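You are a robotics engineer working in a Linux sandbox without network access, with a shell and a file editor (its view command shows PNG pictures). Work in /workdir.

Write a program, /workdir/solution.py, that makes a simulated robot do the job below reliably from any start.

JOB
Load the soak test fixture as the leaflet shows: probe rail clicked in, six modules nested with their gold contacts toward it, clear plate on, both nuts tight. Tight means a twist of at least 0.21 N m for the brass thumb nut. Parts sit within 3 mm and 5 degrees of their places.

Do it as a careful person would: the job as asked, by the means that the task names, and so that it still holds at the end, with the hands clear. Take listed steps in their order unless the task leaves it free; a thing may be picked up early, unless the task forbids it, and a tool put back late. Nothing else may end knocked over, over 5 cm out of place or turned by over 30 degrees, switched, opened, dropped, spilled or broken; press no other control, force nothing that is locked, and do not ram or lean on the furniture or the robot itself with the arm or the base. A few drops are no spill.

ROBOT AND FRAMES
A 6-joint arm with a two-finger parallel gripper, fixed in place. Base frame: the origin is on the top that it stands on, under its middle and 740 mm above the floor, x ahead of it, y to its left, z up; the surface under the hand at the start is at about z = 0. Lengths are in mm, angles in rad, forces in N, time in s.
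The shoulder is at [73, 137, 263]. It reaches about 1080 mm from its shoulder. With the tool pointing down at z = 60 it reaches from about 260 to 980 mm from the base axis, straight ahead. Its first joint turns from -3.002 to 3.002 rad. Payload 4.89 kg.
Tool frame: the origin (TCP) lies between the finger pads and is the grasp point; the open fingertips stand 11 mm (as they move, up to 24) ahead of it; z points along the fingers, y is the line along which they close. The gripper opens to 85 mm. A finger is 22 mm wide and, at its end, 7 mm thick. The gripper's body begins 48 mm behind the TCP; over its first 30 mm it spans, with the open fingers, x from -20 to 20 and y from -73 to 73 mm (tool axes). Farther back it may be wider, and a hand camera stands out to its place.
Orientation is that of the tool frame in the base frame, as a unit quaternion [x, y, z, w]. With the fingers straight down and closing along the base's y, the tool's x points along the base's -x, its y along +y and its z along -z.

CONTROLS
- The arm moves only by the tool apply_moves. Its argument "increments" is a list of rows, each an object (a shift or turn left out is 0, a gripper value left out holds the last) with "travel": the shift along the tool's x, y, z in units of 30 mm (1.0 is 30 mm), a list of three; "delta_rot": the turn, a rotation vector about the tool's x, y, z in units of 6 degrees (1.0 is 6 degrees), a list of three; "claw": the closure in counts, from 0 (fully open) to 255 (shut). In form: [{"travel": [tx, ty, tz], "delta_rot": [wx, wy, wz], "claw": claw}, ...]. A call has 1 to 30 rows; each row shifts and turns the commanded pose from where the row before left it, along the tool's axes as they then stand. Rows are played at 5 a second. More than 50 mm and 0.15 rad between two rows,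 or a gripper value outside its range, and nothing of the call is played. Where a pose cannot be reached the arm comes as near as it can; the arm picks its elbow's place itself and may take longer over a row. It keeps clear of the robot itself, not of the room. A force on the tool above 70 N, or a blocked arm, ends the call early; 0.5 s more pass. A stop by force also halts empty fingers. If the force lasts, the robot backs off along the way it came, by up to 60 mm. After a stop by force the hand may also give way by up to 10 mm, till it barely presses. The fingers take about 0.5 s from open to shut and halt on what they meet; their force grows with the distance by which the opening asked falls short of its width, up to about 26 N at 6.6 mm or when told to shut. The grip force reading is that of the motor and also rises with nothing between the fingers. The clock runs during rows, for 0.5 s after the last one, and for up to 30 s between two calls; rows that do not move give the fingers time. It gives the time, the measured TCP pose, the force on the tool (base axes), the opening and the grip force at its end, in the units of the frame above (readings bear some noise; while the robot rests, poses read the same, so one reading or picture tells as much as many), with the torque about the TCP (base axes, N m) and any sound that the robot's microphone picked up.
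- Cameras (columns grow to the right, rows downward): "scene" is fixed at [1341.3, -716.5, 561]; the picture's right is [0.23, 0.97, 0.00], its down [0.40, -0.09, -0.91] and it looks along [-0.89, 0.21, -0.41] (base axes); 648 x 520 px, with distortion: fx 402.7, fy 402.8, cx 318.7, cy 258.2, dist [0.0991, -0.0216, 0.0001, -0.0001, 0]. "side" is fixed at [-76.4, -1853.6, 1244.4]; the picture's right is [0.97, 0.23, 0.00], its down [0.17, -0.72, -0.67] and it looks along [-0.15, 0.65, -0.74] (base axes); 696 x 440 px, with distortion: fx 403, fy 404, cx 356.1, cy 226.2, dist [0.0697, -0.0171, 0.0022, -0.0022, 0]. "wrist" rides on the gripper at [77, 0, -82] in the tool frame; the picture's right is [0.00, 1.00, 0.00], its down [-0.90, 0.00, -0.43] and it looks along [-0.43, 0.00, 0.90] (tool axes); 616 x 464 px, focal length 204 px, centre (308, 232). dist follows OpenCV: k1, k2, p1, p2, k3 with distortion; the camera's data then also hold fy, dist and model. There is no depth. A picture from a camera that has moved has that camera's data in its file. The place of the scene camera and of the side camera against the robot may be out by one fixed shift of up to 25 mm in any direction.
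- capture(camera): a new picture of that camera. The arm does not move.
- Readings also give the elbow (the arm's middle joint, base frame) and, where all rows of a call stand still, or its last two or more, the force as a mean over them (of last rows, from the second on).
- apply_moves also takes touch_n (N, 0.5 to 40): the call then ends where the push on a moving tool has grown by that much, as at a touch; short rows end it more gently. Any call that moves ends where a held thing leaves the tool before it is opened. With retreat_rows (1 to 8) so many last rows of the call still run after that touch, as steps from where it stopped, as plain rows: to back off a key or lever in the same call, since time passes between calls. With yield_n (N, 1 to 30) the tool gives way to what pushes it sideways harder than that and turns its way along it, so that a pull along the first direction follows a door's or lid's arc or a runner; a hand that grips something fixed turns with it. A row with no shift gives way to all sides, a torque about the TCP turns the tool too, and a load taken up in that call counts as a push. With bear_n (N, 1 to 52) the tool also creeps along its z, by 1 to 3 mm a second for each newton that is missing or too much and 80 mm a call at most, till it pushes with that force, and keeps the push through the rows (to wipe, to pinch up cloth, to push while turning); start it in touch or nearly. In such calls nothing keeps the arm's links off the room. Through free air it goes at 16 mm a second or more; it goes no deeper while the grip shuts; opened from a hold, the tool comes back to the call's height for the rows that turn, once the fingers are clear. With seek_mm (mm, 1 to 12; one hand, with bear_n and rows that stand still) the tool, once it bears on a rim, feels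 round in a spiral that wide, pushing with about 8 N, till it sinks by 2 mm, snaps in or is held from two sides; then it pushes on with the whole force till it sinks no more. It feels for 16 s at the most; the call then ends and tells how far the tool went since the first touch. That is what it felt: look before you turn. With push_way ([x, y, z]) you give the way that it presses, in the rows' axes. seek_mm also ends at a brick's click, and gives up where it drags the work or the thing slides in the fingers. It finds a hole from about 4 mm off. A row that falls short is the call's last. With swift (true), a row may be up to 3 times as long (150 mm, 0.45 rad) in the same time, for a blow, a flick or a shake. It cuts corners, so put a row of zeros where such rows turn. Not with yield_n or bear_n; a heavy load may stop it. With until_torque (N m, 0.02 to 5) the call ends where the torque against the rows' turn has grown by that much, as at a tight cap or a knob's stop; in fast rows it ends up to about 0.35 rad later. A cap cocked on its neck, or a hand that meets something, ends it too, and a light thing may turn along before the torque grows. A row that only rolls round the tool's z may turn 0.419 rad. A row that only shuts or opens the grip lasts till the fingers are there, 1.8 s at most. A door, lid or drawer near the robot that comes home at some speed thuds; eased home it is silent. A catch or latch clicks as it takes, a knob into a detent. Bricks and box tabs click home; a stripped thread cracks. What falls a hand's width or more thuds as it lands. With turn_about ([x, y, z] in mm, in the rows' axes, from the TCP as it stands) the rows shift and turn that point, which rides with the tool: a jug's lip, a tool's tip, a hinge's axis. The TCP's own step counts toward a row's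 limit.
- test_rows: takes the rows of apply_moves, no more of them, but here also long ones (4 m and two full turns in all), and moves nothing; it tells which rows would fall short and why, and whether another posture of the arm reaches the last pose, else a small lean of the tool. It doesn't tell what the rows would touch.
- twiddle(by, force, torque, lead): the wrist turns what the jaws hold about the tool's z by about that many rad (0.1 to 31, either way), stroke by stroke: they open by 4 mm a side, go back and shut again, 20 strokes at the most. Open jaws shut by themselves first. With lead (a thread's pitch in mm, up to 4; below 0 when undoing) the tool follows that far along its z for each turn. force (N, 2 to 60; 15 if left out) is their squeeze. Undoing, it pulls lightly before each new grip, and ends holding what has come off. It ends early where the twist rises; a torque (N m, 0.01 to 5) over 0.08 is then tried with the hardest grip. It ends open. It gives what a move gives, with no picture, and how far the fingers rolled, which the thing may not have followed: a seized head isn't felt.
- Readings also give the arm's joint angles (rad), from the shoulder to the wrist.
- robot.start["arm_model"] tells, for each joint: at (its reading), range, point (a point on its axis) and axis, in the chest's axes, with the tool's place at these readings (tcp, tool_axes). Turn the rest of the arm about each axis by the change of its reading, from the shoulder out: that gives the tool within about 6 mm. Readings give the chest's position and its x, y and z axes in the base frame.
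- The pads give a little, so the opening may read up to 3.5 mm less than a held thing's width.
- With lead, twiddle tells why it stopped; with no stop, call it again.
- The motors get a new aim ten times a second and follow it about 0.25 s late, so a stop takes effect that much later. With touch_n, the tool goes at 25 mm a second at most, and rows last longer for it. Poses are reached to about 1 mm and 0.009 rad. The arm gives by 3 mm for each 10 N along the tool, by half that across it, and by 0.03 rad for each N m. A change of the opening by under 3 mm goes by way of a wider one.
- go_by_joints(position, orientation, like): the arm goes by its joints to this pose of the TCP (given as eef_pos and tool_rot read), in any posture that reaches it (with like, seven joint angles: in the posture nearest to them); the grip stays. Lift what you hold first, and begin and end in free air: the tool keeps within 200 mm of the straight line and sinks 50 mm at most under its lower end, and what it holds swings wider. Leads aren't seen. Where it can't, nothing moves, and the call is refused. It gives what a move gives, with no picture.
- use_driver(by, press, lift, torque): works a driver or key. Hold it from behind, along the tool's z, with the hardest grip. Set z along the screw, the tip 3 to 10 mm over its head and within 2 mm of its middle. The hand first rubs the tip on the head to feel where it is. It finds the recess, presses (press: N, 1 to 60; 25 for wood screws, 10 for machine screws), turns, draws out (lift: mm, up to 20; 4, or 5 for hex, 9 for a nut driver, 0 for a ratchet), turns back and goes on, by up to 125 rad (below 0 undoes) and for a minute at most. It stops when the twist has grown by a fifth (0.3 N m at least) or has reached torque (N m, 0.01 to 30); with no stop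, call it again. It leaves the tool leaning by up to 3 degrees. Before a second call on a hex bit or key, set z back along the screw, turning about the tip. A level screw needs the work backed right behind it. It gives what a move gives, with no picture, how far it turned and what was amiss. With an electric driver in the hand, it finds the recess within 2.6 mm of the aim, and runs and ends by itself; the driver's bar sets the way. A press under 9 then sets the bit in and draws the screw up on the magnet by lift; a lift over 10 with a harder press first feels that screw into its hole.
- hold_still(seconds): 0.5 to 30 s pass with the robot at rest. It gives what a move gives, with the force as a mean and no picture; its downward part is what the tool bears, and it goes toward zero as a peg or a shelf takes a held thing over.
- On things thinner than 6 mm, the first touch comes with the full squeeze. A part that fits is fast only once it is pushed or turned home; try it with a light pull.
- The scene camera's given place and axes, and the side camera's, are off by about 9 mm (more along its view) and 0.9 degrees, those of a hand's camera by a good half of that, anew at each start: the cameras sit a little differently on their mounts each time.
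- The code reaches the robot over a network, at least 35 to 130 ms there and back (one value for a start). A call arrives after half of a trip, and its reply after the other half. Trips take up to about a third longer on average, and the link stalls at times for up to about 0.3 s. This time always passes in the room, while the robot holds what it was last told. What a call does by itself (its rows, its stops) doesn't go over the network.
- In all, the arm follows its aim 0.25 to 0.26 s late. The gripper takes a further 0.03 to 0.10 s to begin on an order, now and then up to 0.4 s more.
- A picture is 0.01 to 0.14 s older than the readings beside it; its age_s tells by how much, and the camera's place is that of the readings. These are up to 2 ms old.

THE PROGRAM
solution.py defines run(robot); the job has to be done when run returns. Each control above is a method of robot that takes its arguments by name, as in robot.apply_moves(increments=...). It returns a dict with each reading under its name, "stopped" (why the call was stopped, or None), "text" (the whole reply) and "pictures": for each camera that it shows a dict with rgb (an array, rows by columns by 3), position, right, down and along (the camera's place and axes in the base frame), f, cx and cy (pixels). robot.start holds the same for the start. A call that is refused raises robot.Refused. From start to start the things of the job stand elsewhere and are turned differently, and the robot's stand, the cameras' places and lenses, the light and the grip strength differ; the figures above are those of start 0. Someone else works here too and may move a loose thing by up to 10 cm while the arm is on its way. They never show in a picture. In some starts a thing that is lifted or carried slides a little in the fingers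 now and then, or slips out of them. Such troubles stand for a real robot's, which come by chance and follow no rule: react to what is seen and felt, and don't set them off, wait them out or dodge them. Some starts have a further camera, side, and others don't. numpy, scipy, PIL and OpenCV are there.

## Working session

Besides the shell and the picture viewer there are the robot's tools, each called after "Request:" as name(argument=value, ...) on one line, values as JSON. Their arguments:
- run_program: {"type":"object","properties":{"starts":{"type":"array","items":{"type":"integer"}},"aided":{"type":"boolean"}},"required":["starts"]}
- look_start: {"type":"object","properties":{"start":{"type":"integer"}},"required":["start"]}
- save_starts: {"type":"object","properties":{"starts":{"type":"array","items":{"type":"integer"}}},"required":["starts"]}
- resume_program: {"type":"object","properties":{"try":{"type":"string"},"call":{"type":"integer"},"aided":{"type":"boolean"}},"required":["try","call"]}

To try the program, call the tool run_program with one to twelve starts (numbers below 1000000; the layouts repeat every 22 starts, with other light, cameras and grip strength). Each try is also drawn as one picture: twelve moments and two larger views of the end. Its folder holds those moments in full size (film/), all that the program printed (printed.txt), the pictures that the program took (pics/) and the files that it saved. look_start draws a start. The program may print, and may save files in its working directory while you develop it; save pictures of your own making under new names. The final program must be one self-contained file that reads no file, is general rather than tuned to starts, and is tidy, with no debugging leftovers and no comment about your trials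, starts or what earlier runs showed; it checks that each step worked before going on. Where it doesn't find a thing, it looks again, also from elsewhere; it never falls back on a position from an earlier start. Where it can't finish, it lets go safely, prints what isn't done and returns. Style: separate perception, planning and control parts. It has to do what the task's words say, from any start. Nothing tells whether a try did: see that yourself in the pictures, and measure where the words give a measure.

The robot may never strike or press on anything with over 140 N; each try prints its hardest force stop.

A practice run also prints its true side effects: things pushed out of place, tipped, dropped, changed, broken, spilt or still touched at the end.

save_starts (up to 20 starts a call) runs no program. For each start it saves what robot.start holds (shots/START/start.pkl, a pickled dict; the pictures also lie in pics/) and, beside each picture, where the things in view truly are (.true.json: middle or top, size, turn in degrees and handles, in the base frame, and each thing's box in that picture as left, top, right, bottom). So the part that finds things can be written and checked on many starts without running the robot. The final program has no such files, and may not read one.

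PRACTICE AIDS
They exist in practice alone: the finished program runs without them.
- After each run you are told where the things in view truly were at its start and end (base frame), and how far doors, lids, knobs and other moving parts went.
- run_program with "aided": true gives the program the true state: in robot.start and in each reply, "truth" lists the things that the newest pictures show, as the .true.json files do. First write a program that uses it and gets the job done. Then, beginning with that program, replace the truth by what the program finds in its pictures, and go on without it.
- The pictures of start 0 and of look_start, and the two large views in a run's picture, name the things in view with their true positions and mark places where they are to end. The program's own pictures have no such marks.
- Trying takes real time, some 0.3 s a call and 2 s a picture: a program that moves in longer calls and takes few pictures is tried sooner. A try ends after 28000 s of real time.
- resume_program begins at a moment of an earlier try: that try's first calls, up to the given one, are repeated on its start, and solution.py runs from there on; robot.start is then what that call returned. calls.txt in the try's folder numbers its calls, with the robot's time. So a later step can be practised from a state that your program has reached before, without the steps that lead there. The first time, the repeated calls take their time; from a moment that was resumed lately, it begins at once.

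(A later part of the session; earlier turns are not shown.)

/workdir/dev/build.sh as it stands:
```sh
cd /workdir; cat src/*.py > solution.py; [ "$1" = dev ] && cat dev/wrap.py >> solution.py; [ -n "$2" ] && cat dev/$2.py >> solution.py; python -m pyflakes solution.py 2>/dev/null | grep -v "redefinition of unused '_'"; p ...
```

```bash
cd /workdir && cat src/d_find.py
```

```text
# =====================================================================================
# Perception: finding the things
# =====================================================================================

class Chart:
    """The colour classes of several pictures, laid on one level rectangle."""

    def __init__(self, views, frame, half_sizes, cell, height):
        self.points = plane_grid(frame, half_sizes, cell) * [1, 1, 0] + UP * height
        self.cell, self.yaw = cell, yaw_of(frame)
        self.maps, total = dict.fromkeys(views[0].maps, 0), 0
        for view in views:
            in_camera = transform(inverse(view.camera), self.points).astype(np.float32)
            weight = (300 * float(view.camera[2, 3] - height) / np.sum(in_camera ** 2, axis=2)) ** 2
            at = view.pixels(in_camera).astype(np.float32)
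            weight *= cv2.remap(view.clear, at, None, cv2.INTER_LINEAR) * (in_camera[..., 2] > 10)
            total = total + weight
            for name, image in view.maps.items():
                self.maps[name] = self.maps[name] + weight * cv2.remap(image, at, None, cv2.INTER_LINEAR)
        self.maps = {name: image / (total + 1e-9) for name, image in self.maps.items()}
        self.seen = (total > 0.01).astype(np.float32)

    def mean_under(self, image, kernel):
        """The mean of what was seen of a map under a kernel, and whether enough of it was seen."""
        margin = len(kernel) // 2
        share, total = slide(np.pad([self.seen, image * self.seen], [(0, 0), (margin, margin), (margin, margin)]),
                             kernel / kernel.sum())
        return total / np.maximum(share, 1e-3), share > 0.55

    def kernel_axes(self, radius, yaw):
        steps = np.arange(-int(radius / self.cell), int(radius / self.cell) + 1) * self.cell
        x, y = np.meshgrid(steps, steps)
        turn = yaw - self.yaw
        return x * np.cos(turn) + y * np.sin(turn), y * np.cos(turn) - x * np.sin(turn)

    def standing_out(self, inner_map, inner, ring_map, ring):
        inside, inside_seen = self.mean_under(inner_map, inner)
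        around, around_seen = self.mean_under(ring_map, ring)
        return (inside - around) * (inside_seen & around_seen)

    def peaks(self, scores, yaws, apart, count):
        """The poses with the highest scores, from one map of scores for each yaw."""
        score, best, found = np.max(scores, axis=0), np.argmax(scores, axis=0), []
        while score.max() > 0.15 and len(found) < count:
            spot = np.unravel_index(np.argmax(score), score.shape)
            found.append(pose(self.points[spot] * [1, 1, 0], yaws[best[spot]]))
            score = score * (np.linalg.norm(self.points - self.points[spot], axis=2) > apart)
        return found

    def rectangles(self, inner_map, ring_map, length, width, count, allowed=1.0):
        """The poses of the rectangles that stand out best from a ring round them."""
        yaws, scores = np.arange(0, np.pi, min(0.15, 3.5 * self.cell / length)), []
        for yaw in yaws:
            x, y = self.kernel_axes(np.hypot(length, width) / 2 + 32, yaw)
            outside = np.maximum(np.abs(x) - length / 2, np.abs(y) - width / 2)
            scores.append(self.standing_out(inner_map, outside < 0, ring_map, (outside > 3) & (outside < 22)) * allowed)
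        return self.peaks(scores, yaws, length / 2, count)

    def spots(self, image, radius, ring, count, allowed):
        """The poses of the round patches that stand out best."""
        distance = np.hypot(*self.kernel_axes(ring + 8, 0))
        score = self.standing_out(image, distance < radius, image, (distance > ring) & (distance < ring + 8))
        return self.peaks([smooth(score, 3 / self.cell) * allowed], [0.0], 2.2 * radius, count)

    def covered(self, frame, corners, margin):
        """Where the chart lies within a margin of the upright box round these corners of a thing."""
        level = pose(frame[:3, 3], yaw_of(frame))
        local, outline = transform(inverse(level), self.points), transform(inverse(level) @ frame, corners)
        return np.all(((local > outline.min(0) - margin) & (local < outline.max(0) + margin))[..., :2], axis=2)


def nearest_views(views, points, count, share=0.9):
    """The views that show these points from nearest."""
    showing = [view for view in views if view.shows(points) > share]
    return sorted(showing, key=lambda view: np.linalg.norm(view.camera[:3, 3] - points.mean(0)))[:count]


def find_fixture(views, mount):
    """The fixture's pose, without regard to its label's side, or None. Refines the camera's mount."""
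    chart = Chart(views, pose((400, 0, 0)), (800, 800), 6, DECK_Z)
    for rough in chart.rectangles(chart.maps["plain"], 1 - chart.maps["bench"], 280, 156, 3):
        fixture = calibrate(fit_pose(SHAPES["fixture"], rough, views, reaches=(8, 6, 4, 3)), views, mount, (6, 4, 3, 2))
        if edge_support(SHAPES["fixture"], fixture, views) > 0.52:
            return fixture
        mount.frame = CAMERA_ON_TOOL
    return None


def find_bench(views, fixture):
    """The bench top's least and greatest x and y in the fixture's frame: where its outline holds the most blue."""
    chart = Chart(views, fixture, BENCH_SIZE / 2 + 300, 6, 0)
    outline = np.ones(np.round(BENCH_SIZE[::-1] / chart.cell).astype(int) + 1)
    blue = slide((chart.maps["bench"] - 0.1) * chart.seen, outline)
    middle = np.array(np.unravel_index(np.argmax(blue), blue.shape)[::-1]) * chart.cell - 300
    return middle + np.outer([-0.5, 0.5], BENCH_SIZE)


def find_leaflet(views, fixture, bench):
    """The pose of the leaflet's stand, or None. Its foot is a long white edge that faces the fixture."""
    chart = Chart(views, fixture, (650, 650), 6, 0)
    toward, to_fixture = fixture[:3, 3] - chart.points, inverse(fixture)
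    yaws, scores = yaw_of(fixture) + np.arange(-np.pi, np.pi, 0.07), []
    for yaw in yaws:
        x, y = chart.kernel_axes(LEAFLET_WIDTH / 2 + 50, yaw)
        beyond, front = np.abs(x) - LEAFLET_WIDTH / 2, heading(yaw + np.pi / 2)
        face = (beyond < 0) & (y < 0) & (y > -40)
        ring = (beyond < 40) & (y < 20) & (y > -40) & ~((beyond < 4) & (y < 4))
        back = transform(to_fixture, chart.points - LEAFLET_DEPTH * front)[..., :2]
        allowed = np.all((back > bench[0] - 50) & (back < bench[1] + 50), axis=2)
        allowed &= toward @ front > 0.6 * np.linalg.norm(toward, axis=2)
        scores.append(chart.standing_out(chart.maps["white"], face, 1 - chart.maps["bench"], ring) * allowed)
    for rough in chart.peaks(scores, yaws, 0, 1):
        return fit_pose(SHAPES["leaflet"], rough, views, reaches=(10, 8, 5, 3))
    return None


def find_tray(views, fixture, bench):
    """The pink tray's pose, or None."""
    chart = Chart(views, fixture @ pose((*bench.mean(0), 0)), np.ptp(bench, axis=0) / 2, 6, 8)
    for rough in chart.rectangles(chart.maps["tray"], chart.maps["tray"], 220, 160, 1):
        near = nearest_views(views, transform(rough, SHAPES["tray"].hull), 4, 0.4)
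        return fit_pose(SHAPES["tray"], rough, near or views)
    return None


def rough_parts(kind, chart, allowed, count):
    """Rough poses of what looks like a part of this kind, best first."""
    maps = chart.maps
    if kind == "rail":
        return chart.rectangles(maps["white"], maps["white"], 198, 24, count, allowed)
    if kind == "plate":
        return chart.rectangles(maps["red"], maps["red"], 78, 16, count, allowed)
    if kind == "nut":
        return chart.spots(maps["gold"], 12, 20, count, allowed)
    if "new" in maps:
        return chart.spots(maps["new"], 17, 32, count, allowed)
    return chart.spots(np.maximum(maps["plain"] - 3 * maps["gold"], 0), 13, 28, count, allowed)


# The share of a part's borders that must show if it may lie anyhow, and if it stands on the bench.
LEAST_EVIDENCE = {"module": (0.42, 0.46), "rail": (0.7, 0.6), "plate": (0.25, 0.35), "nut": (0.45, 0.45)}
SURE = 1.3


def score_of(fit):
    """A fit is a score and a pose."""
    return fit[0]


def handle_redness(frame, views):
    """How red the pictures are where a plate at this pose has its handle."""
    handle = transform(frame, box_corners(np.linspace(-35, 35, 12), [0], [26]))[None]
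    red = sum(view.sample(view.maps["red"] * view.clear, handle).sum() for view in views)
    return red / (sum(view.sample(view.clear, handle).sum() for view in views) + 1e-3)


def match_score(kind, frame, views, standing=False):
    """How well a part at this pose fits the pictures; above 1 it is taken to be there, above SURE it surely is."""
    evidence = edge_support(SHAPES[kind], frame, views)
    if kind == "module" and standing:
        evidence = (evidence + best_shift(SHAPES[kind], frame, views, 1)[0]) / 2
    if kind == "plate":
        evidence *= min(1.0, handle_redness(frame, views) / (0.35 if standing else 0.75))
    return evidence / LEAST_EVIDENCE[kind][standing]


def best_fit(kind, frames, views, reaches=FROM_AFAR):
    """Score and pose of the best of the upright fits that begin at these poses."""
    fits = [fit_pose(SHAPES[kind], frame, views, RESTING, reaches) for frame in frames]
    return max(((match_score(kind, frame, views, standing=True), frame) for frame in fits), key=score_of)


def identify_standing(kind, rough, views):
    """Score and exact pose of a part of this kind that stands near a rough pose."""
    if kind != "module":
        return best_fit(kind, [rough], views)
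    guesses = [best_shift(SHAPES[kind], rough @ pose(yaw=yaw), views[:2], 12) for yaw in np.arange(18) * np.pi / 9]
    guesses.sort(key=score_of, reverse=True)
    return best_fit(kind, [frame for _, frame in guesses[:2]], views, reaches=(3, 2, 1.5))


def right_way_round(nut, views):
    """A nut's pose with the hub on the side where the pictures show it, and with its y axis level."""
    nut = max((nut, nut @ NUT_OVERTURNED), key=lambda frame: edge_support(SHAPES["hub"], frame, views))
    return nut @ pose(yaw=np.arctan2(nut[2, 1], nut[2, 0]))


def free_fits(kind, frames, views, reaches=(3, 2.5, 2, 1.5, 1.5)):
    """Scores and poses, best first, of fits that begin at these poses and may end tilted or raised."""
    fits = [fit_pose(SHAPES[kind], frame, views, ANYHOW, reaches) for frame in frames]
    if kind == "nut":
        fits = [right_way_round(frame, views) for frame in fits]
    return sorted(((match_score(kind, frame, views), frame) for frame in fits), key=score_of, reverse=True)


def fallen_fits(part, views):
    """The same for a part that may have fallen over or may lean on something, near its supposed place."""
    shape = SHAPES[part.kind]
    if part.kind in ("module", "nut"):
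        return free_fits(part.kind, likely_attitudes(shape, part.place, views, 24), views)
    rolls = (0, -0.45, 0.45, -0.9, 0.9, 1.5) if part.kind == "rail" else (0, -0.2, 0.2, -0.45, 0.45)
    starts, floor = [], part.hull[:, 2].min()
    for roll, pitch in itertools.product(rolls, np.arange(-3, 4) * 0.11):
        leaning = rotation([0, pitch, 0]) @ rotation([roll, 0, 0])
        frame = pose(part.place, yaw_of(part.frame), leaning) @ pose(-shape.middle)
        starts.append(shifted(frame, UP * (floor - transform(frame, shape.hull)[:, 2].min())))
    coarse = free_fits(part.kind, starts, views, (6, 4, 3))[:5]
    return free_fits(part.kind, [shifted(frame, UP * rise) for _, frame in coarse for rise in (0, -7, 7)], views)


def held_pose(kind, expected, view):
    """The pose, in the tool's frame, of a part that may have slid or swung between the pads."""
    shape, down = SHAPES[kind], -view.tool[2, :3] * [1, 0, 1]
    view.tool = np.eye(4)
    spreads = (0.7, 0, 1.5, 0, 0.03, 0)

    def fit(drop, swing):
        frame = fit_pose(shape, nudged(expected, np.r_[drop * down, 0, swing, 0], PAD_CENTRE), [view], spreads,
                         (4, 2.5, 1.5, 1.5), PAD_CENTRE)
        return edge_support(shape, frame, [view]) - 0.003 * drop - 0.3 * abs(swing), frame

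    score, frame = fit(0, 0)
    if score < 0.65:
        swings = np.arange(-4, 5) * (0.05 if kind in ("rail", "plate") else 0.1)
        best_score, best = max((fit(drop, swing) for drop in (0, 3, 6, 9) for swing in swings), key=score_of)
        frame = best if best_score > score + 0.12 else frame
    return frame


def placing_error(kind, frame, goal):
    """How far a part is from a goal pose, in mm and in rad."""
    middle, error = SHAPES[kind].middle, inverse(goal) @ frame
    turn = tilt_of(error) if kind == "nut" else np.linalg.norm(rotation_vector(error))
    return np.linalg.norm(transform(error, middle) - middle), turn


def has_moved(part, view):
    """Whether a picture shows that a part is no longer where it was measured."""
    if view.shows(part.hull) < 0.4:
        return False
    frame = fit_pose(SHAPES[part.kind], part.frame, [view], reaches=FROM_NEAR)
    shift, turn = placing_error(part.kind, frame, part.frame)
    return edge_support(SHAPES[part.kind], frame, [view]) < 0.25 or shift > 2.5 or turn > 0.07


def is_in_place(part, views):
    """Whether pictures show a part at its pose in the fixture."""
    if not views:
        return False
    frame = fit_pose(SHAPES[part.kind], part.frame, views, (20, 20, 4, 0.05, 0.05, 0.3), FROM_NEAR)
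    shift, turn = placing_error(part.kind, frame, part.frame)
    return edge_support(SHAPES[part.kind], frame, views) > 0.4 and shift < 3.5 and turn < 0.08


class Part:
    def __init__(self, kind, frame):
        self.kind, self.frame, self.tried_grasps = kind, frame, []

    @property
    def place(self):
        return transform(self.frame, SHAPES[self.kind].middle)

    @property
    def hull(self):
        return transform(self.frame, SHAPES[self.kind].hull)

    @property
    def stands(self):
        """Whether it is upright on the bench or in the tray."""
        return tilt_of(self.frame) < 1e-3 and self.frame[2, 3] < TRAY_FLOOR + 1

    def overlaps(self, other):
        points = transform(inverse(other.frame) @ self.frame, body_points(self.kind))
        return any(np.all((points > low + 3.5) & (points < high - 3.5), axis=1).any()
                   for low, high in np.swapaxes(BOXES[other.kind], 1, 2))

    def seen_best_in(self, views):
        share = 0.99 if self.kind in ("module", "nut") else 0.45
        return nearest_views(views, self.hull, 3 if self.stands else 4, share)


class Scene:
    """What is known of the workplace. The fixture's frame has the leaflet and the wall at -y."""

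    def __init__(self, fixture, views):
        self.leaflet = find_leaflet(views, fixture, find_bench(views, fixture))
        turned = self.leaflet is not None and transform(inverse(fixture), self.leaflet[:3, 3])[1] > 0
        self.fixture = fixture @ pose(yaw=np.pi * turned)
        self.bench = find_bench(views, self.fixture)
        self.tray, self.loose, self.fitted, self.fallen = None, [], [], set()

    def screens(self):
        """The corners of the tall things that may hide a part from the camera."""
        return ROBOT_STAND + ([] if self.leaflet is None else [transform(self.leaflet, LEAFLET_UPPER_PART)])

    def on_bench(self, points, margin):
        local = transform(inverse(self.fixture), points)[..., :2]
        return bool(np.all((local > self.bench[0] + margin) & (local < self.bench[1] - margin)))

    def on_fixture(self, place):
        return bool(np.all(np.abs(transform(inverse(self.fixture), place)[:2]) < (140, 78)))

    def on_floor(self, place, yaw):
        """The pose of a part that stands at a place, on the bench or in the tray."""
        in_tray = self.tray is not None and np.all(np.abs(transform(inverse(self.tray), place)[:2]) < (106, 76))
        return pose((*place[:2], TRAY_FLOOR * in_tray), yaw)

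    def of_kind(self, kind):
        """The loose parts of a kind. One for which twice no grasp was found is in doubt till it is tried again."""
        return [part for part in self.loose if part.kind == kind and part.tried_grasps.count(None) != 2]

    def wanted(self, kind):
        return len(PLACES[kind]) - sum(part.kind == kind for part in self.fitted)

    def next_place(self, kind):
        """The poses that the next part of this kind may have in the fixture."""
        return [self.fixture @ place for place in PLACES[kind][-self.wanted(kind)]]

    def missing(self, kind):
        return max(self.wanted(kind) - len(self.of_kind(kind)), 0)

    @contextlib.contextmanager
    def without(self, part, *instead):
        loose, self.loose = self.loose, [other for other in self.loose if other is not part] + list(instead)
        try:
            yield
        finally:
            self.loose = loose

    def has_room(self, part):
        return part.hull[:, 2].min() > -5 and not any(map(part.overlaps, self.fitted))

    def identify(self, part, views, may_have_fallen):
        """Score and pose of a part like this one near its place."""
        kind, standing = part.kind, (0.0, part.frame)
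        if not self.on_fixture(part.place):
            standing = identify_standing(kind, self.on_floor(part.place, yaw_of(part.frame)), views)
        if standing[0] > SURE or not (may_have_fallen and kind in self.fallen):
            return standing
        score, frame = next((fit for fit in fallen_fits(part, views) if self.has_room(Part(kind, fit[1]))), standing)
        differs = tilt_of(frame) > (0.3 if kind == "nut" else 0.1) or frame[2, 3] > standing[1][2, 3] + 4
        if standing[0] > 1 and not (differs and score > match_score(kind, standing[1], views) + 0.2):
            return standing
        return score, frame

    def recheck(self, part, views):
        """Refits a loose part to the views that show it, and forgets it if it is no longer there."""
        near = part.seen_best_in(views)
        if not near:
            return
        if part.stands:
            rough = self.on_floor(part.place, yaw_of(part.frame))
            score, frame = best_fit(part.kind, [rough], near, (4, 2.5, 1.5, 1.5))
        else:
            score, frame = free_fits(part.kind, [part.frame], near)[0]
        if score < SURE:
            score, frame = max((score, frame), self.identify(part, near, True), key=score_of)
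        if score > 1:
            part.frame = frame
        else:
            self.loose.remove(part)

    def guesses(self, kind, views, chart):
        """Parts at rough poses where a chart seems to show this kind on the bench, then where fallen ones may lie."""
        allowed = chart.covered(self.fixture, box_corners(*self.bench.T, [0]), -12)
        allowed &= ~chart.covered(self.fixture, SHAPES["fixture"].hull, 5)
        if self.leaflet is not None:
            allowed &= ~chart.covered(self.leaflet, SHAPES["leaflet"].hull, 0)
        for part in self.loose:
            allowed &= ~chart.covered(part.frame, SHAPES[part.kind].hull, 5)
        yield from (Part(kind, rough) for rough in rough_parts(kind, chart, allowed, self.missing(kind) + 2))
        if kind in self.fallen and (kind != "module" or "new" in chart.maps):
            for floor in (18, 58, 32, 46):
                chart = Chart(views, self.fixture, (280, 220), 3, floor + 1.5 * SHAPES[kind].middle[2])
                allowed = chart.covered(self.fixture, SHAPES["fixture"].hull, 12)
                yield from (Part(kind, shifted(rough, UP * floor)) for rough in rough_parts(kind, chart, allowed, 2))

    def search(self, views, centre=None, reach=None):
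        """Adds the parts not yet known that these views show, on the whole bench or round a place."""
        if centre is None:
            chart = Chart(views, self.fixture @ pose((*self.bench.mean(0), 0)), np.ptp(self.bench, axis=0) / 2, 4, 20)
        else:
            chart = Chart(views, pose(centre), (reach, reach), 3, 20)
        for kind in ("plate", "rail", "nut", "module"):
            single, fits = len(PLACES[kind]) == 1, []
            if not self.wanted(kind) or (single and not self.missing(kind)):
                continue
            for guess in self.guesses(kind, views, chart):
                lost = self.missing(kind) > sum(score > SURE for score, _ in fits)
                near = guess.seen_best_in(views)
                if near and (lost or guess.stands):
                    score, frame = self.identify(guess, near, lost)
                    if score > SURE or len(near) > 1:
                        fits.append((score, frame))
            for score, frame in sorted(fits, key=score_of, reverse=True):
                part = Part(kind, frame)
                expected = self.missing(kind) or (part.stands and not single)
                if score > 1 and expected and not any(map(part.overlaps, self.loose)):
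                    self.loose.append(part)

    def update(self, views, centre, reach):
        """Brings what is known of the parts round a place up to date."""
        for part in [part for part in self.loose if flat_distance(part.place, centre) < reach]:
            self.recheck(part, views)
        self.search(views, centre, reach + 60)
```

```bash
cd /workdir && cat src/k_kin.py src/l_plan.py
```

```text
# =====================================================================================
# Planning: the arm's reach
# =====================================================================================

def tool_yaw(tool):
    return yaw_of(tool[:3, :3] @ FINGERS_DOWN)


def tool_lean(tool):
    """The tool's tilt as a rotation vector in its own yawed frame."""
    return rotation_vector(rotation(-UP * tool_yaw(tool)) @ tool[:3, :3] @ FINGERS_DOWN)


class Kinematics:
    """The arm's joints as screw axes, taken from the robot's own arm model."""

    MARGINS = np.array([0.1, 0.1, 0.16, 0.1, 0.1, 0.07])

    def __init__(self, start):
        model = start["arm_model"]
        chest = pose(start["chest position"], axes=nearest_rotation(np.transpose(start["chest axes"])))
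        self.used = [i for i, axis in enumerate(model["axis"]) if np.linalg.norm(axis) > 0.5]
        self.home = np.array(model["at"])[self.used]
        self.limits = np.array(model["range"])[self.used]
        self.points = transform(chest, model["point"])[self.used]
        axes = np.array(model["axis"])[self.used] @ chest[:3, :3].T
        self.axes = axes / np.linalg.norm(axes, axis=1, keepdims=True)
        self.tool = chest @ pose(model["tcp"], axes=nearest_rotation(np.transpose(model["tool_axes"])))

    def forward(self, joints):
        """The tool's pose, and a point on and the direction of each joint's axis."""
        motion, points, axes = np.eye(4), np.zeros((6, 3)), np.zeros((6, 3))
        for i in range(6):
            points[i] = motion[:3, :3] @ self.points[i] + motion[:3, 3]
            axes[i] = motion[:3, :3] @ self.axes[i]
            step = np.eye(4)
            step[:3, :3] = rotation(axes[i] * (joints[i] - self.home[i]))
            step[:3, 3] = points[i] - step[:3, :3] @ points[i]
            motion = step @ motion
        return motion @ self.tool, points, axes

    def solve(self, target, seed):
        """The joint angles near the seed that give this pose, or None."""
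        joints = np.array(seed, float)
        for _ in range(25):
            tool, points, axes = self.forward(joints)
            error = np.r_[target[:3, 3] - tool[:3, 3], 300 * rotation_vector(target[:3, :3] @ tool[:3, :3].T)]
            if np.linalg.norm(error) < 0.5:
                return joints
            jacobian = np.r_[np.cross(axes, tool[:3, 3] - points).T, 300 * axes.T]
            step = np.linalg.solve(jacobian.T @ jacobian + 25 * np.eye(6), jacobian.T @ error)
            joints += step * min(1.0, 0.4 / np.abs(step).max())
        return None

    def azimuth(self, place):
        return np.arctan2(place[1] - self.points[0, 1], place[0] - self.points[0, 0])

    def radius(self, place):
        return flat_distance(place, self.points[0])

    def joints_for(self, target):
        """Joint angles for this pose in the arm's starting posture, whatever their limits, or None."""
        swing = wrap(self.azimuth(target[:3, 3]) - self.azimuth(self.tool[:3, 3]))
        seed = self.home.copy()
        seed[0] += swing
        seed[5] += wrap(swing - tool_yaw(target) + tool_yaw(self.tool))
        joints = self.solve(target, seed)
        return None if joints is None else np.r_[joints[:5], wrap(joints[5])]

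    def upper_arm(self, joints):
        """The corners of the shoulder's housing and of the upper arm."""
        _, points, axes = self.forward(joints)
        elbow = points[2] + axes[1] * (axes[1] @ (points[1] - points[2]))
        return [rod_corners(points[0], points[1] + 72 * axes[1], 68), rod_corners(points[1], elbow, 58)]

    def within_limits(self, joints, share=1.0):
        """Whether the joints keep this share of their margins from the ends of their ranges."""
        if joints is None:
            return False
        return bool(np.all(np.minimum(joints - self.limits[:, 0], self.limits[:, 1] - joints) > share * self.MARGINS))

    def glide(self, start, end, step, turn):
        """Poses from start (left out) to end, turning the way round that the wrist's range allows."""
        shift, yaw, lean = end[:3, 3] - start[:3, 3], tool_yaw(start), tool_lean(start)
        yaw_change, lean_change = wrap(tool_yaw(end) - yaw), tool_lean(end) - lean
        before, after = self.joints_for(start), self.joints_for(end)
        if before is not None and after is not None:
            by_joints = after[0] - before[0] - (after[5] - before[5])
            yaw_change += 2 * np.pi * round((by_joints - yaw_change) / (2 * np.pi))
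        angle = np.hypot(yaw_change, np.linalg.norm(lean_change))
        count = int(max(1, np.ceil(np.linalg.norm(shift) / step), np.ceil(angle / turn)))
        return [pose(start[:3, 3] + s * shift, yaw + s * yaw_change, rotation(lean + s * lean_change) @ FINGERS_DOWN)
                for s in np.arange(1, count + 1) / count]


# =====================================================================================
# Planning: obstacles, routes, viewpoints and grasps
# =====================================================================================

FAR = 40.0
TRANSIT_MARGIN, TRANSIT_HEIGHT = 14.0, 70.0


class Obstacles:
    """Convex solids, each bounded by planes in 26 directions of its own frame."""

    DIRECTIONS = np.array([way / np.linalg.norm(way) for way in box_corners(*[(-1, 0, 1)] * 3) if way.any()])

    def __init__(self, solids):
        self.normals = np.array([self.DIRECTIONS @ frame[:3, :3].T for frame, _, _ in solids], np.float32)
        self.offsets = np.array([(transform(frame, corners) @ normals.T).max(axis=0) + padding
                                 for (frame, corners, padding), normals in zip(solids, self.normals)], np.float32)

    def clearance(self, balls):
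        """The least distance, up to FAR, between the solids and balls given as rows of x, y, z and radius."""
        low, high = (balls[:, :3] - balls[:, 3:]).min(axis=0), (balls[:, :3] + balls[:, 3:]).max(axis=0)
        gaps = self.normals @ ((low + high) / 2) - np.abs(self.normals) @ ((high - low) / 2) - self.offsets
        near = gaps.max(axis=1) < FAR
        distances = self.normals[near] @ balls[:, :3].T.astype(np.float32) - self.offsets[near, :, None]
        return float(np.min(distances.max(axis=1) - balls[:, 3], initial=FAR))


def room_obstacles(scene, berth, gripped=None, floor=0.0):
    """All that is known to stand in the room, but for the body of a part that is being gripped.

    With a berth above 0, up to 1, the robot's stand is taken to be wider and the leaflet's steeper than it is."""
    def boxes(kind, frame, padding=0.0, first=0):
        return [(frame, box_corners(*box), padding) for box in BOXES[kind][first:]]

    endless, wall = (-3000, 3000), scene.bench[0, 1]
    solids = boxes("robot", np.eye(4), 3.0 * berth) + boxes("fixture", scene.fixture)
    solids += [(np.eye(4), box_corners(endless, endless, (floor - 50, floor)), 0.0),
               (scene.fixture, box_corners(endless, (wall - 500, wall), endless), 12.0)]
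    if scene.leaflet is not None:
        hull, slope = SHAPES["leaflet"].hull, 1 - 0.17 * berth
        face = pose(axes=rotation([np.arctan2(slope * LEAFLET_DEPTH, LEAFLET_HEIGHT), 0, 0]))
        solids.append((scene.leaflet @ face, transform(inverse(face), np.r_[hull, hull * [1, slope, 1]]), 10.0))
    if scene.tray is not None:
        solids += boxes("tray", scene.tray)
    for part in scene.loose + scene.fitted:
        solids += boxes(part.kind, part.frame, first=int(part is gripped))
    return Obstacles(solids)


def hand_balls(opening):
    """The gripper, the camera and the wrist as balls in the tool's frame."""
    half, tip = opening / 2, fingertip_reach(opening)
    pad = box_corners(np.linspace(-FINGER_HALF_WIDTH, FINGER_HALF_WIDTH, 6), (half, half + 7), tip - np.arange(4) * 7)
    finger = np.r_[np.c_[pad, np.zeros(len(pad))], [(0, half + 9, tip - 26, 8), (0, half + 15, tip - 42, 13),
                                                    (0, half / 2 + 32, tip - 62, 17), (0, half / 4 + 43, -63, 20)]]
    return np.r_[finger, finger * [1, -1, 1, 1],
                 [(0, 0, -68, 24), (0, 0, -105, 42), (0, 0, -150, 42), (0, 0, -195, 44), (0, 0, -242, 58),
                  (77, 0, -86, 28), (45, 0, -100, 22)]]


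def part_balls(kind, frame):
    """A part at this pose as balls without a radius."""
    points = transform(frame, body_points(kind))
    return np.c_[points, np.zeros(len(points))]


class Router:
    """Finds ways among the obstacles for the arm, with the hand and its load given as balls."""

    def __init__(self, kinematics, obstacles, *bodies):
        self.kinematics, self.obstacles, self.bodies = kinematics, obstacles, bodies

    def lowest(self, tool):
        return min(np.min(transform(tool, body[:, :3])[:, 2] - body[:, 3]) for body in self.bodies)

    def clearance(self, tool, joints=None, share=1.0):
        """The clearance at a pose; far below zero where the arm cannot take it."""
        joints = self.kinematics.joints_for(tool) if joints is None else joints
        if not self.kinematics.within_limits(joints, share):
            return -np.inf
        _, points, axes = self.kinematics.forward(joints)
        arm = np.r_[np.linspace(points[2], points[3], 7), [points[3] + 45 * axes[3], points[4]]]
        groups = [np.c_[transform(tool, body[:, :3]), body[:, 3]] for body in self.bodies]
        return min(self.obstacles.clearance(balls) for balls in groups + [np.c_[arm, np.full(len(arm), 56)]])

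    def is_free(self, waypoints, margin, step):
        joints = self.kinematics.joints_for(waypoints[0])
        for start, end in zip(waypoints, waypoints[1:]):
            for tool in self.kinematics.glide(start, end, step, step / 200):
                joints = None if joints is None else self.kinematics.solve(tool, joints)
                if joints is None or self.clearance(tool, joints, 0.4) < margin:
                    return False
        return True

    def above(self, tool):
        """The nearest pose straight above this one that is in free air, or None."""
        least = max(0.0, TRANSIT_HEIGHT - self.lowest(tool))
        raised = (shifted(tool, UP * rise) for rise in least + np.arange(0, 100, 12))
        return next((top for top in raised if self.clearance(top, share=0.4) > TRANSIT_MARGIN + 2), None)

    def way_out(self, start, backward=False):
        """Waypoints from a tight spot into free air, the first being the spot itself, or None."""
        margin = min(2.0, self.clearance(shifted(start, UP * 3), share=0.2) - 0.7)
        ways = [[]]
        if backward and tilt_of(start[:3, :3] @ FINGERS_DOWN) > 0.1:
            ways.insert(0, [-65 * start[:3, 2]])
        ways += [[UP * 13, UP * 13 + distance * heading(tool_yaw(start) + angle)]
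                 for distance in (30, 60, 110, 170) for angle in ALL_ROUND]
        for offsets in ways:
            waypoints = [start] + [shifted(start, offset) for offset in offsets]
            top = self.above(waypoints[-1])
            if top is not None and self.is_free((waypoints + [top])[:2], margin, 6) \
                    and self.is_free(waypoints[1:] + [top], 4.0, 8):
                return waypoints + [top]
        return None

    def transits(self, start, goal, open_place):
        """Lists of waypoints between two poses in free air, the plainest first. Detours lean toward an open place."""
        margin = min(TRANSIT_MARGIN, self.clearance(start, share=0.2) - 1, self.clearance(goal, share=0.2) - 1)
        for way in self.detours(start, goal, open_place):
            if all(self.clearance(tool) > margin for tool in way) and self.is_free([start] + way + [goal], margin, 14):
                yield way + [goal]

    def detours(self, start, goal, open_place):
        """Lists of waypoints to try between two poses, from plain to roundabout."""
        def over(rise):
            return [shifted(end, UP * (max(start[2, 3], goal[2, 3]) + rise - end[2, 3])) for end in (start, goal)]

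        def aside(share, spread):
            place = start[:3, 3] + share * (goal[:3, 3] - start[:3, 3])
            place = place + (open_place - place) * [1, 1, 0] * chance.random() * spread / 200
            place = place + np.r_[chance.normal(0, spread / 2, 2), chance.random() * spread]
            turned = np.clip(share + chance.normal(0, 0.5), 0, 1)
            return pose(place, axes=between[round(turned * (len(between) - 1))][:3, :3])

        yield from ([], over(0), over(25), over(60))
        between, chance = [start] + self.kinematics.glide(start, goal, 50, 0.1), np.random.default_rng(0)
        for spread in np.linspace(40, 240, 250):
            yield [aside(share, spread) for share in np.sort(chance.random(chance.integers(1, 4)))]
        yield from (over(120), over(200), over(280))

    def viewpoints(self, start, place, distance):
        """Poses in free air from which the hand camera looks at a place, the handiest first."""
        aims = ((0, 0.28, 0), (0.6, 0, 0), (1, 0.5, 0), (1.5, -0.3, 0), (2, -0.3, 0.45), (2.5, -0.6, 0.45),
                (2.5, 0.6, -0.45), (3, -0.5, 0.8), (3.5, -0.85, 0.8))
        options = itertools.product(aims, (1.0, 1.3, 1.7), np.arange(-5, 7) * np.pi / 6)
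        for (_, slant, pitch), stretch, turn in sorted(options, key=lambda it: it[0][0] + 6 * it[1] + 0.2 * abs(it[2])):
            yaw = tool_yaw(start) + turn
            sight = (np.cos(slant) * UP - np.sin(slant) * heading(yaw)) * distance * stretch
            tool = tool_pose((0, 0, 0), yaw, pitch)
            tool[:3, 3] = place + sight - (tool @ CAMERA_ON_TOOL)[:3, 3]
            line_of_sight = np.c_[place + np.linspace(0.4, 1, 12)[:, None] * sight, np.zeros(12)]
            if self.lowest(tool) > TRANSIT_HEIGHT and self.obstacles.clearance(line_of_sight) > 10 \
                    and self.clearance(tool) > TRANSIT_MARGIN + 2:
                yield tool


class Grasp:
    """A way to take a part: the tool's pose in the part's frame before and after the fingers close.

    The two differ where the fingers come in rolled and turn the part square to their pads.
    The fingertips' place and the angles are given for the part lying in some attitude.
    The rank is that of the handiest rest in which the grasp can leave the part."""

    def __init__(self, kind, attitude, tip, yaw, cost, pitch, roll=0.0, rank=0):
        self.width = float(np.linalg.norm(heading(yaw + np.pi / 2) @ attitude[:3, :3] * GRIP_SIZES[kind]))
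        if kind == "nut":
            tip = tip - heading(yaw) * FINGER_HALF_WIDTH * np.cos(pitch) * np.sign(pitch)
        square = tool_pose(tip + UP * FINGER_HALF_WIDTH * abs(np.sin(pitch)), yaw, pitch)
        holding = shifted(square, -square[:3, 2] * fingertip_reach(self.width))
        taking = nudged(holding, np.r_[0, 0, 4 * abs(roll), roll * heading(yaw)], square[:3, 3])
        self.holding, self.taking = inverse(attitude) @ holding, inverse(attitude) @ taking
        self.cost = cost + 1.5 * abs(pitch) + 10 * abs(roll) + RANK_COSTS[rank]
        self.spare, self.rank = 28 * abs(roll), rank

    def held(self, tool, frame):
        """A part's pose in the tool's frame once the fingers have closed on it and centred it."""
        planned = inverse(self.holding)
        found = inverse(tool @ inverse(self.taking) @ self.holding) @ frame
        error = found @ self.holding
        slide_in_pads = (transform(error, PAD_CENTRE) - PAD_CENTRE) * [1, 0, 1]
        return nudged(planned, np.r_[slide_in_pads, rotation_vector(error) * [0, 1, 0]], PAD_CENTRE)


PITCHES = np.radians([0, 15, -15, 30, -30, 45, -45, 60, -60])
MOST_LEAN, RANK_COSTS = 1.15, (0, 1, 5, 9)

# Where the fingertips go on an upright part, the tool's yaw there, and a cost.
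HOLDS = {"module": [((0, 7.5, 11.5), yaw, 0) for yaw in (np.pi / 2, -np.pi / 2)],
         "rail": [((x, 0, 12), yaw, 0.3) for x in (-30, 30) for yaw in (0, np.pi)],
         "plate": [((x, 0, 17), yaw, abs(x) / 15) for x in (0, -18, 18) for yaw in (0, np.pi)],
         "nut": [((0, 0, 3), yaw, 0) for yaw in ALL_ROUND]}


def lean_of(tool):
    return np.arccos(np.clip(-tool[2, 2], -1, 1))


def rests_for(kind, held, width):
    """The ranks and poses of the rests in which a part at `held` in the tool's frame can be set down."""
    balls, to_tool = np.r_[hand_balls(width), hand_balls(width + RELEASE_GAP)], inverse(held)
    return [(rank, rest) for rank, rest in RESTS[kind] if lean_of(rest @ to_tool) < MOST_LEAN
            and np.min(transform(rest @ to_tool, balls[:, :3])[:, 2] - balls[:, 3]) > 1]


@functools.cache
def fitting_grasps(kind):
    """The grasps with which a part can be put into the fixture."""
    pitches = [0.0] if kind == "nut" else PITCHES
    return [Grasp(kind, np.eye(4), *hold, pitch) for hold in HOLDS[kind] for pitch in pitches]


@functools.cache
def moving_grasps(kind):
    """The grasps with which a part can be moved to a better place or into a handier attitude."""
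    holds = [(np.eye(4), *hold) for hold in HOLDS[kind]]
    if kind == "nut":
        holds += [(lying(kind, underside), offset * heading(yaw) + UP * height, yaw, abs(offset) / 4 + (height - 3) / 2)
                  for underside, offset, height in ((UP, 0, 3), (UP, 0, 5.5), (-UP, -4, 3), (-UP, 4, 3), (-UP, 0, 8))
                  for _, yaw, _ in HOLDS[kind]]
        holds += [(lying(kind, (-1, 0, 0)), UP * (9, 17)[k % 2], k * np.pi / 2, 1) for k in range(4)]
    if kind == "rail":
        holds += [(lying(kind, underside), (x, 0, 12), yaw, abs(x) / 100)
                  for underside in (-UP, UP, (0, 1, 0), (0, -1, 0))
                  for x in (-30, 30, -82, 82, -88, 88) for yaw in (0, np.pi)]
    if kind == "plate":
        holds += [(np.eye(4), (x, 0, 22), yaw, 3 + abs(x) / 15) for x in (0, -15, 15, -28, 28) for yaw in (0, np.pi)]
    if kind == "module":
        holds += [(lying(kind, underside), offset * heading(yaw) + UP * height, yaw, 1 + abs(offset) / 16)
                  for underside in np.r_[np.eye(3), -np.eye(3)] for yaw in np.arange(4) * np.pi / 2
                  for offset in (0, -8, 8) for height in (4, np.abs(underside) @ GRIP_SIZES[kind] - 15)]
    rolls = {"nut": [0], "plate": [0, 0.1, -0.1, 0.16, -0.16, 0.22, -0.22]}.get(kind, [0, 0.22, -0.22, 0.45, -0.45])
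    grasps = []
    for hold, pitch in itertools.product(holds, PITCHES):
        square = Grasp(kind, *hold, pitch)
        for rank, _ in rests_for(kind, inverse(square.holding), square.width)[:1]:
            grasps += [Grasp(kind, *hold, pitch, roll, rank) for roll in rolls]
    return grasps


def left_at(kind, goal):
    """A part as it lies once it has been let go at this pose on the bench."""
    part = Part(kind, goal)
    return part if tilt_of(goal) > 1 else Part(kind, pose(part.place * [1, 1, 0], yaw_of(goal)))


# How far above its place a part is clear of the fixture, and how far above it first meets a pin, wall or stud.
HOVER_HEIGHTS = {"module": 36.0, "rail": 26.0, "plate": 36.0, "nut": 18.0}
ENTRY_HEIGHTS = {"module": 11.0, "rail": 13.0, "plate": 19.0, "nut": 3.0}
RELEASE_GAP, NEIGHBOURHOOD = 13.0, 130.0


class Transfer:
    """A planned move of a part to a goal: its place in the fixture or, failing that, a better spot on the bench."""

    def __init__(self, part, grasp, opening, way_in, goal, final):
        self.part, self.grasp, self.opening, self.way_in = part, grasp, opening, way_in
        self.goal, self.final = goal, final


class Planner:
    def __init__(self, kinematics, scene):
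        self.kinematics, self.scene, self.berth = kinematics, scene, 1.0

    def router(self, opening, kind=None, held=None):
        """A router for the hand, with a part of this kind at `held` in the tool's frame if it carries one."""
        load = [] if kind is None else [part_balls(kind, held)]
        return Router(self.kinematics, room_obstacles(self.scene, self.berth), hand_balls(opening), *load)

    def next_part(self, parts):
        """The part to take next: one on the fixture, then the least tried, the fallen, the handiest, the nearest."""
        def urgency(part):
            return not self.scene.on_fixture(part.place), len(part.tried_grasps), part.stands

        peers = [part for part in parts if urgency(part) == min(map(urgency, parts))]
        peers.sort(key=lambda part: flat_distance(part.place, self.scene.fixture[:3, 3]))
        return next((part for part in peers if len(peers) > 1 and any(self.fittings(part))), peers[0])

    def possible_picks(self, part, grasps):
        """Those of the grasps that are in reach and clear, each with the opening to come in with, best first."""
        def cost(grasp):
            excess_lean = max(0.0, lean_of(part.frame @ grasp.taking) - 0.8)
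            return grasp.cost + 2.5 * excess_lean + 0.6 * part.tried_grasps.count(grasp)

        def rated(grasp):
            def room(obstacles, opening):
                return Router(self.kinematics, obstacles, hand_balls(opening)).clearance(tool, joints, 0.6)

            tool = part.frame @ grasp.taking
            joints = self.kinematics.joints_for(tool)
            if joints is None or room(beside, grasp.width) < 1.5:
                return None
            openings = np.minimum(grasp.width + grasp.spare + np.array([20, 14, 10, 7]), FULLY_OPEN)
            rooms = [min(room(around, opening), 2.4) for opening in openings]
            narrower, cramped = int(np.argmax(rooms)), not self.kinematics.within_limits(joints)
            rating = cost(grasp) + 0.4 * narrower + 2 * cramped + 0.02 * abs(joints[5])
            return (rating, grasp, openings[narrower]) if max(rooms) >= 1.5 else None

        around, beside = room_obstacles(self.scene, self.berth), room_obstacles(self.scene, self.berth, part)
        usable = [grasp for grasp in grasps
                  if lean_of(part.frame @ grasp.taking) < MOST_LEAN and part.tried_grasps.count(grasp) < 2]
        picks = filter(None, map(rated, sorted(usable, key=cost)))
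        for _ in range(5):
            for _, grasp, opening in sorted(itertools.islice(picks, 14), key=lambda pick: pick[0]):
                yield grasp, opening

    def lifts(self, part, grasps):
        """The picks that the hand can get to and away from, each with its way in and the pose that the lift ends at."""
        for grasp, opening in self.possible_picks(part, grasps):
            tool = part.frame @ grasp.taking
            empty = self.router(opening).way_out(tool, backward=True)
            with self.scene.without(part):
                loaded = empty and self.router(grasp.width, part.kind, inverse(grasp.holding)).way_out(tool)
            if loaded:
                yield grasp, opening, empty[::-1], loaded[-1]

    def reachable(self, part, held, width, start, goals):
        """The goals to which a part at `held` in the tool's frame can be carried and where it can be let go."""
        with self.scene.without(part):
            hands, loaded = [self.router(width + gap) for gap in (0, RELEASE_GAP)], self.router(width, part.kind, held)
        for goal in goals:
            tool = goal @ inverse(held)
            if all(hand.clearance(tool) > 0.5 for hand in hands):
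                way = loaded.way_out(shifted(tool, UP * HOVER_HEIGHTS[part.kind]))
                if way and any(loaded.transits(start, way[-1], self.scene.fixture[:3, 3])):
                    yield goal

    def free_spots(self, part, frames, near, shunned):
        """These poses of a part, shifted to bare spots away from the shunned places, the nearest to `near` first."""
        scene = self.scene
        lines = [np.arange(low + 90, high - 90, 40) for low, high in scene.bench.T]
        grid = transform(scene.fixture, box_corners(*lines, [0]))
        with scene.without(part):
            obstacles = room_obstacles(scene, self.berth, floor=-FAR)
        for spot in sorted(grid, key=lambda spot: flat_distance(spot, near)):
            apart = all(flat_distance(spot, place) > 1.5 * NEIGHBOURHOOD for place in shunned)
            if apart and 400 < self.kinematics.radius(spot) < 780:
                for frame in frames:
                    goal = shifted(frame, (spot - transform(frame, SHAPES[part.kind].middle)) * [1, 1, 0])
                    balls = part_balls(part.kind, goal)
                    if scene.on_bench(balls[:, :3], 40) and obstacles.clearance(balls) > 28:
                        yield goal

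    def fittings(self, part):
        """Transfers of a part straight to the next place for it in the fixture, best first."""
        goals = sorted(self.scene.next_place(part.kind), key=lambda goal: abs(wrap(yaw_of(goal) - yaw_of(part.frame))))
        for grasp, opening, way_in, lifted in self.lifts(part, fitting_grasps(part.kind)):
            for goal in itertools.islice(self.reachable(part, inverse(grasp.holding), grasp.width, lifted, goals), 1):
                yield Transfer(part, grasp, opening, way_in, goal, True)

    def parking(self, part, held, width, start, shunned=()):
        """The handiest pose on the bench at which a part at `held` in the tool's frame can be left, or None."""
        def is_handy(goal, rank, directly):
            parked = left_at(part.kind, goal)
            handier = [grasp for grasp in moving_grasps(part.kind) if grasp.rank < rank]
            onward = fitting_grasps(part.kind) if rank < 2 else handier
            with self.scene.without(part, parked):
                return any(self.fittings(parked) if directly else self.lifts(parked, onward))

        for rank, rest in rests_for(part.kind, held, width):
            yaw = tool_yaw(start) - tool_yaw(rest @ inverse(held))
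            frames = [pose(yaw=yaw + turn) @ rest for turn in np.pi / 4 * np.array([1, -1, 0, 2, -2, 3, -3, 4])]
            near = part.place if rank < 2 else transform(self.scene.fixture, (0, 190, 0))
            spots = itertools.islice(self.free_spots(part, frames, near, shunned), 160)
            goals = list(itertools.islice(self.reachable(part, held, width, start, spots), 10))
            if goals:
                handy = (goal for directly in (True, False) for goal in goals if is_handy(goal, rank, directly))
                return next(handy, goals[-1])
        return None

    def relocations(self, part, shunned=()):
        """Transfers of a part to a spot where it is easier to take, best first."""
        for grasp, opening, way_in, lifted in self.lifts(part, moving_grasps(part.kind)):
            goal = self.parking(part, inverse(grasp.holding), grasp.width, lifted, shunned)
            if goal is not None:
                yield Transfer(part, grasp, opening, way_in, goal, False)

    def transfers(self, part):
        """All that brings a part nearer to its place: fitting it, else moving it, else moving what is in its way."""
        yield from self.fittings(part)
        yield from self.relocations(part)
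        for other in sorted(self.scene.loose, key=lambda other: flat_distance(other.place, part.place))[1:3]:
            if flat_distance(other.place, part.place) < NEIGHBOURHOOD:
                yield from self.relocations(other, [part.place])
```

```bash
cd /workdir && cat src/p_arm.py
```

```text
# =====================================================================================
# Control: the arm and the gripper
# =====================================================================================

ARM_GIVE = np.array([0.15, 0.15, 0.27])
MOST_ROLL, STROKE_ROWS, STROKE_STEP = 2.7, 20, 0.5


class Setback(Exception):
    """A step went wrong in a way that a fresh look may mend."""


class Slipped(Setback):
    """The part has left the fingers."""


class Arm:
    def __init__(self, robot):
        self.robot, self.kinematics = robot, Kinematics(robot.start)
        self.held_width, self.heard = None, ""
        self.read(robot.start)

    def read(self, reply):
        self.tool = pose(reply["eef_pos"], axes=quaternion_matrix(reply["tool_rot"]))
        self.joints, self.opening = np.array(reply["joint angles"])[self.kinematics.used], reply["opening"]
        self.force = np.array(reply.get("mean force") or reply["ft_force"])
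        self.stopped = reply.get("stopped") or ""
        self.heard += str(reply.get("heard") or "")
        if self.held_width is not None and ("left the tool" in self.stopped or self.opening < self.held_width - 6):
            self.held_width = None
            raise Slipped("the part slipped out of the fingers")

    def picture(self):
        return self.robot.capture(camera="wrist")["pictures"]["wrist"]

    def rows(self, waypoints, step, turn):
        """The rows that lead through these poses, with a halt at each."""
        rows = []
        for start, end in zip([self.tool] + waypoints, waypoints):
            poses = self.kinematics.glide(start, end, step, turn)
            for before, after in zip([start] + poses, poses):
                change = inverse(before) @ after
                rows.append({"travel": (change[:3, 3] / 30).tolist(),
                             "delta_rot": (rotation_vector(change) / np.radians(6)).tolist()})
            rows.append({})
        return rows

    def play(self, rows, **options):
        """Plays rows; tells whether they all ran to their end."""
        for first in range(0, len(rows), 30):
            reply = self.robot.apply_moves(increments=rows[first:first + 30], **options)
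            self.read(reply)
            if self.stopped or "out of reach" in reply["text"]:
                return False
        return True

    def can_follow(self, waypoints):
        """Asks the robot whether it can keep to these poses without meeting itself."""
        tries = ([row for row in self.rows(waypoints, step, step / 250) if row] for step in (60, 120, 240, 480))
        rows = next((rows for rows in tries if len(rows) <= 30), None)
        try:
            return rows is not None and "every row is in reach" in self.robot.test_rows(increments=rows)["text"]
        except self.robot.Refused:
            return False

    def follow(self, waypoints):
        """Moves briskly through free air; tells whether the poses were all in reach."""
        step, turn = (45, 0.13) if self.held_width is None else (30, 0.1)
        start, arrived = self.tool, self.play(self.rows(waypoints, step, turn))
        if self.stopped:
            self.back_off([start] + waypoints)
            raise Setback("the arm was stopped on its way")
        return arrived

    def back_off(self, waypoints):
        """Goes back a little along the way that it came through these poses."""
        path = [tool for ends in zip(waypoints, waypoints[1:]) for tool in self.kinematics.glide(*ends, 15, 0.06)]
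        nearest = int(np.argmin([np.linalg.norm((tool - self.tool) * [200, 200, 200, 1]) for tool in path]))
        self.creep([path[max(nearest - 3, 0)]], force=25)

    def creep(self, waypoints, force=8, step=5):
        """Moves slowly near things; tells whether it got there without a touch."""
        return self.play(self.rows(waypoints, step, step / 100), touch_n=force)

    def push(self, offset, force, step=1.5):
        """Shifts slowly; tells whether a touch ended the shift."""
        return not self.creep([shifted(self.tool, offset)], force, step)

    def settle(self, target, tolerance, span=20.0):
        """Takes out the last of the pose's error, as it shows at `span` from the TCP."""
        for _ in range(8):
            shift, turn = target[:3, 3] - self.tool[:3, 3], rotation_vector(target[:3, :3] @ self.tool[:3, :3].T)
            level = max(np.hypot(*shift[:2]), span * abs(turn[2]))
            upright = max(abs(shift[2]), span * np.hypot(*turn[:2]))
            if level < tolerance and upright < 2 * tolerance:
                return
            self.play(self.rows([nudged(self.tool, 0.7 * np.r_[shift, turn], self.tool[:3, 3])], 5, 0.05))

    def feel_in(self, force):
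        """Feels round for the pins or walls of a place below, and pushes the part home."""
        self.play([{}] * 3, bear_n=force, seek_mm=4, push_way=(-self.tool[2, :3]).tolist())
        self.relax()

    def relax(self):
        """Gives way till the tool no longer presses on anything."""
        for _ in range(3):
            self.play([{}] * 2)
            force = np.r_[self.force[:2], max(self.force[2], 0)]
            if np.linalg.norm(force) < 4:
                return
            self.play(self.rows([shifted(self.tool, force * ARM_GIVE)], 3, 0.05))

    def open(self, width):
        self.held_width = None
        self.play([{"claw": int(np.clip(round((FULLY_OPEN - width) * 255 / 85.5), 0, 255))}])

    def grip(self, width, spare):
        """Shuts the fingers; tells whether they hold something of about this width, or up to `spare` wider."""
        self.play([{"claw": 255}])
        self.held_width = width if -3.5 < self.opening - width < 2.6 + spare else None
        return self.held_width is not None

    def spin(self, angle, lead):
        """Spins a nut along its thread and ends open. Gives the angle that the fingers rolled."""
        self.held_width = None
        reply = self.robot.twiddle(by=angle, lead=lead)
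        self.read(reply)
        return abs(reply.get("fingers rolled") or 0.0)

    def make_room_for_stroke(self):
        """Rolls the wrist away from the ends of its range."""
        roll = np.clip(self.joints[-1], -MOST_ROLL, MOST_ROLL - STROKE_ROWS * STROKE_STEP * np.radians(6))
        self.follow([self.tool @ pose(yaw=roll - self.joints[-1])])

    def close_in(self, grip):
        """Brings the fingers up to a nut on its stud, so that they will shut on it without a knock."""
        self.settle(grip, 0.7)
        self.open(NUT_WIDTH + 1)

    def wring(self, grip, torque):
        """Turns a nut by one slow, firm stroke and goes back, open. Tells whether it met the torque."""
        self.close_in(grip)
        self.play([{"claw": 255}, {}] + [{"delta_rot": [0, 0, STROKE_STEP]}] * STROKE_ROWS, until_torque=torque)
        met = "torque grew" in self.stopped
        self.open(NUT_WIDTH + 10)
        self.follow([grip])
        return met
```

```bash
cd /workdir && export OMP_NUM_THREADS=1 OPENBLAS_NUM_THREADS=1 && bash dev/build.sh dev && grep -n "truth" src/*.py; awk 'length>120' src/*.py | wc -l
```

```text
2201 solution.py
0
```

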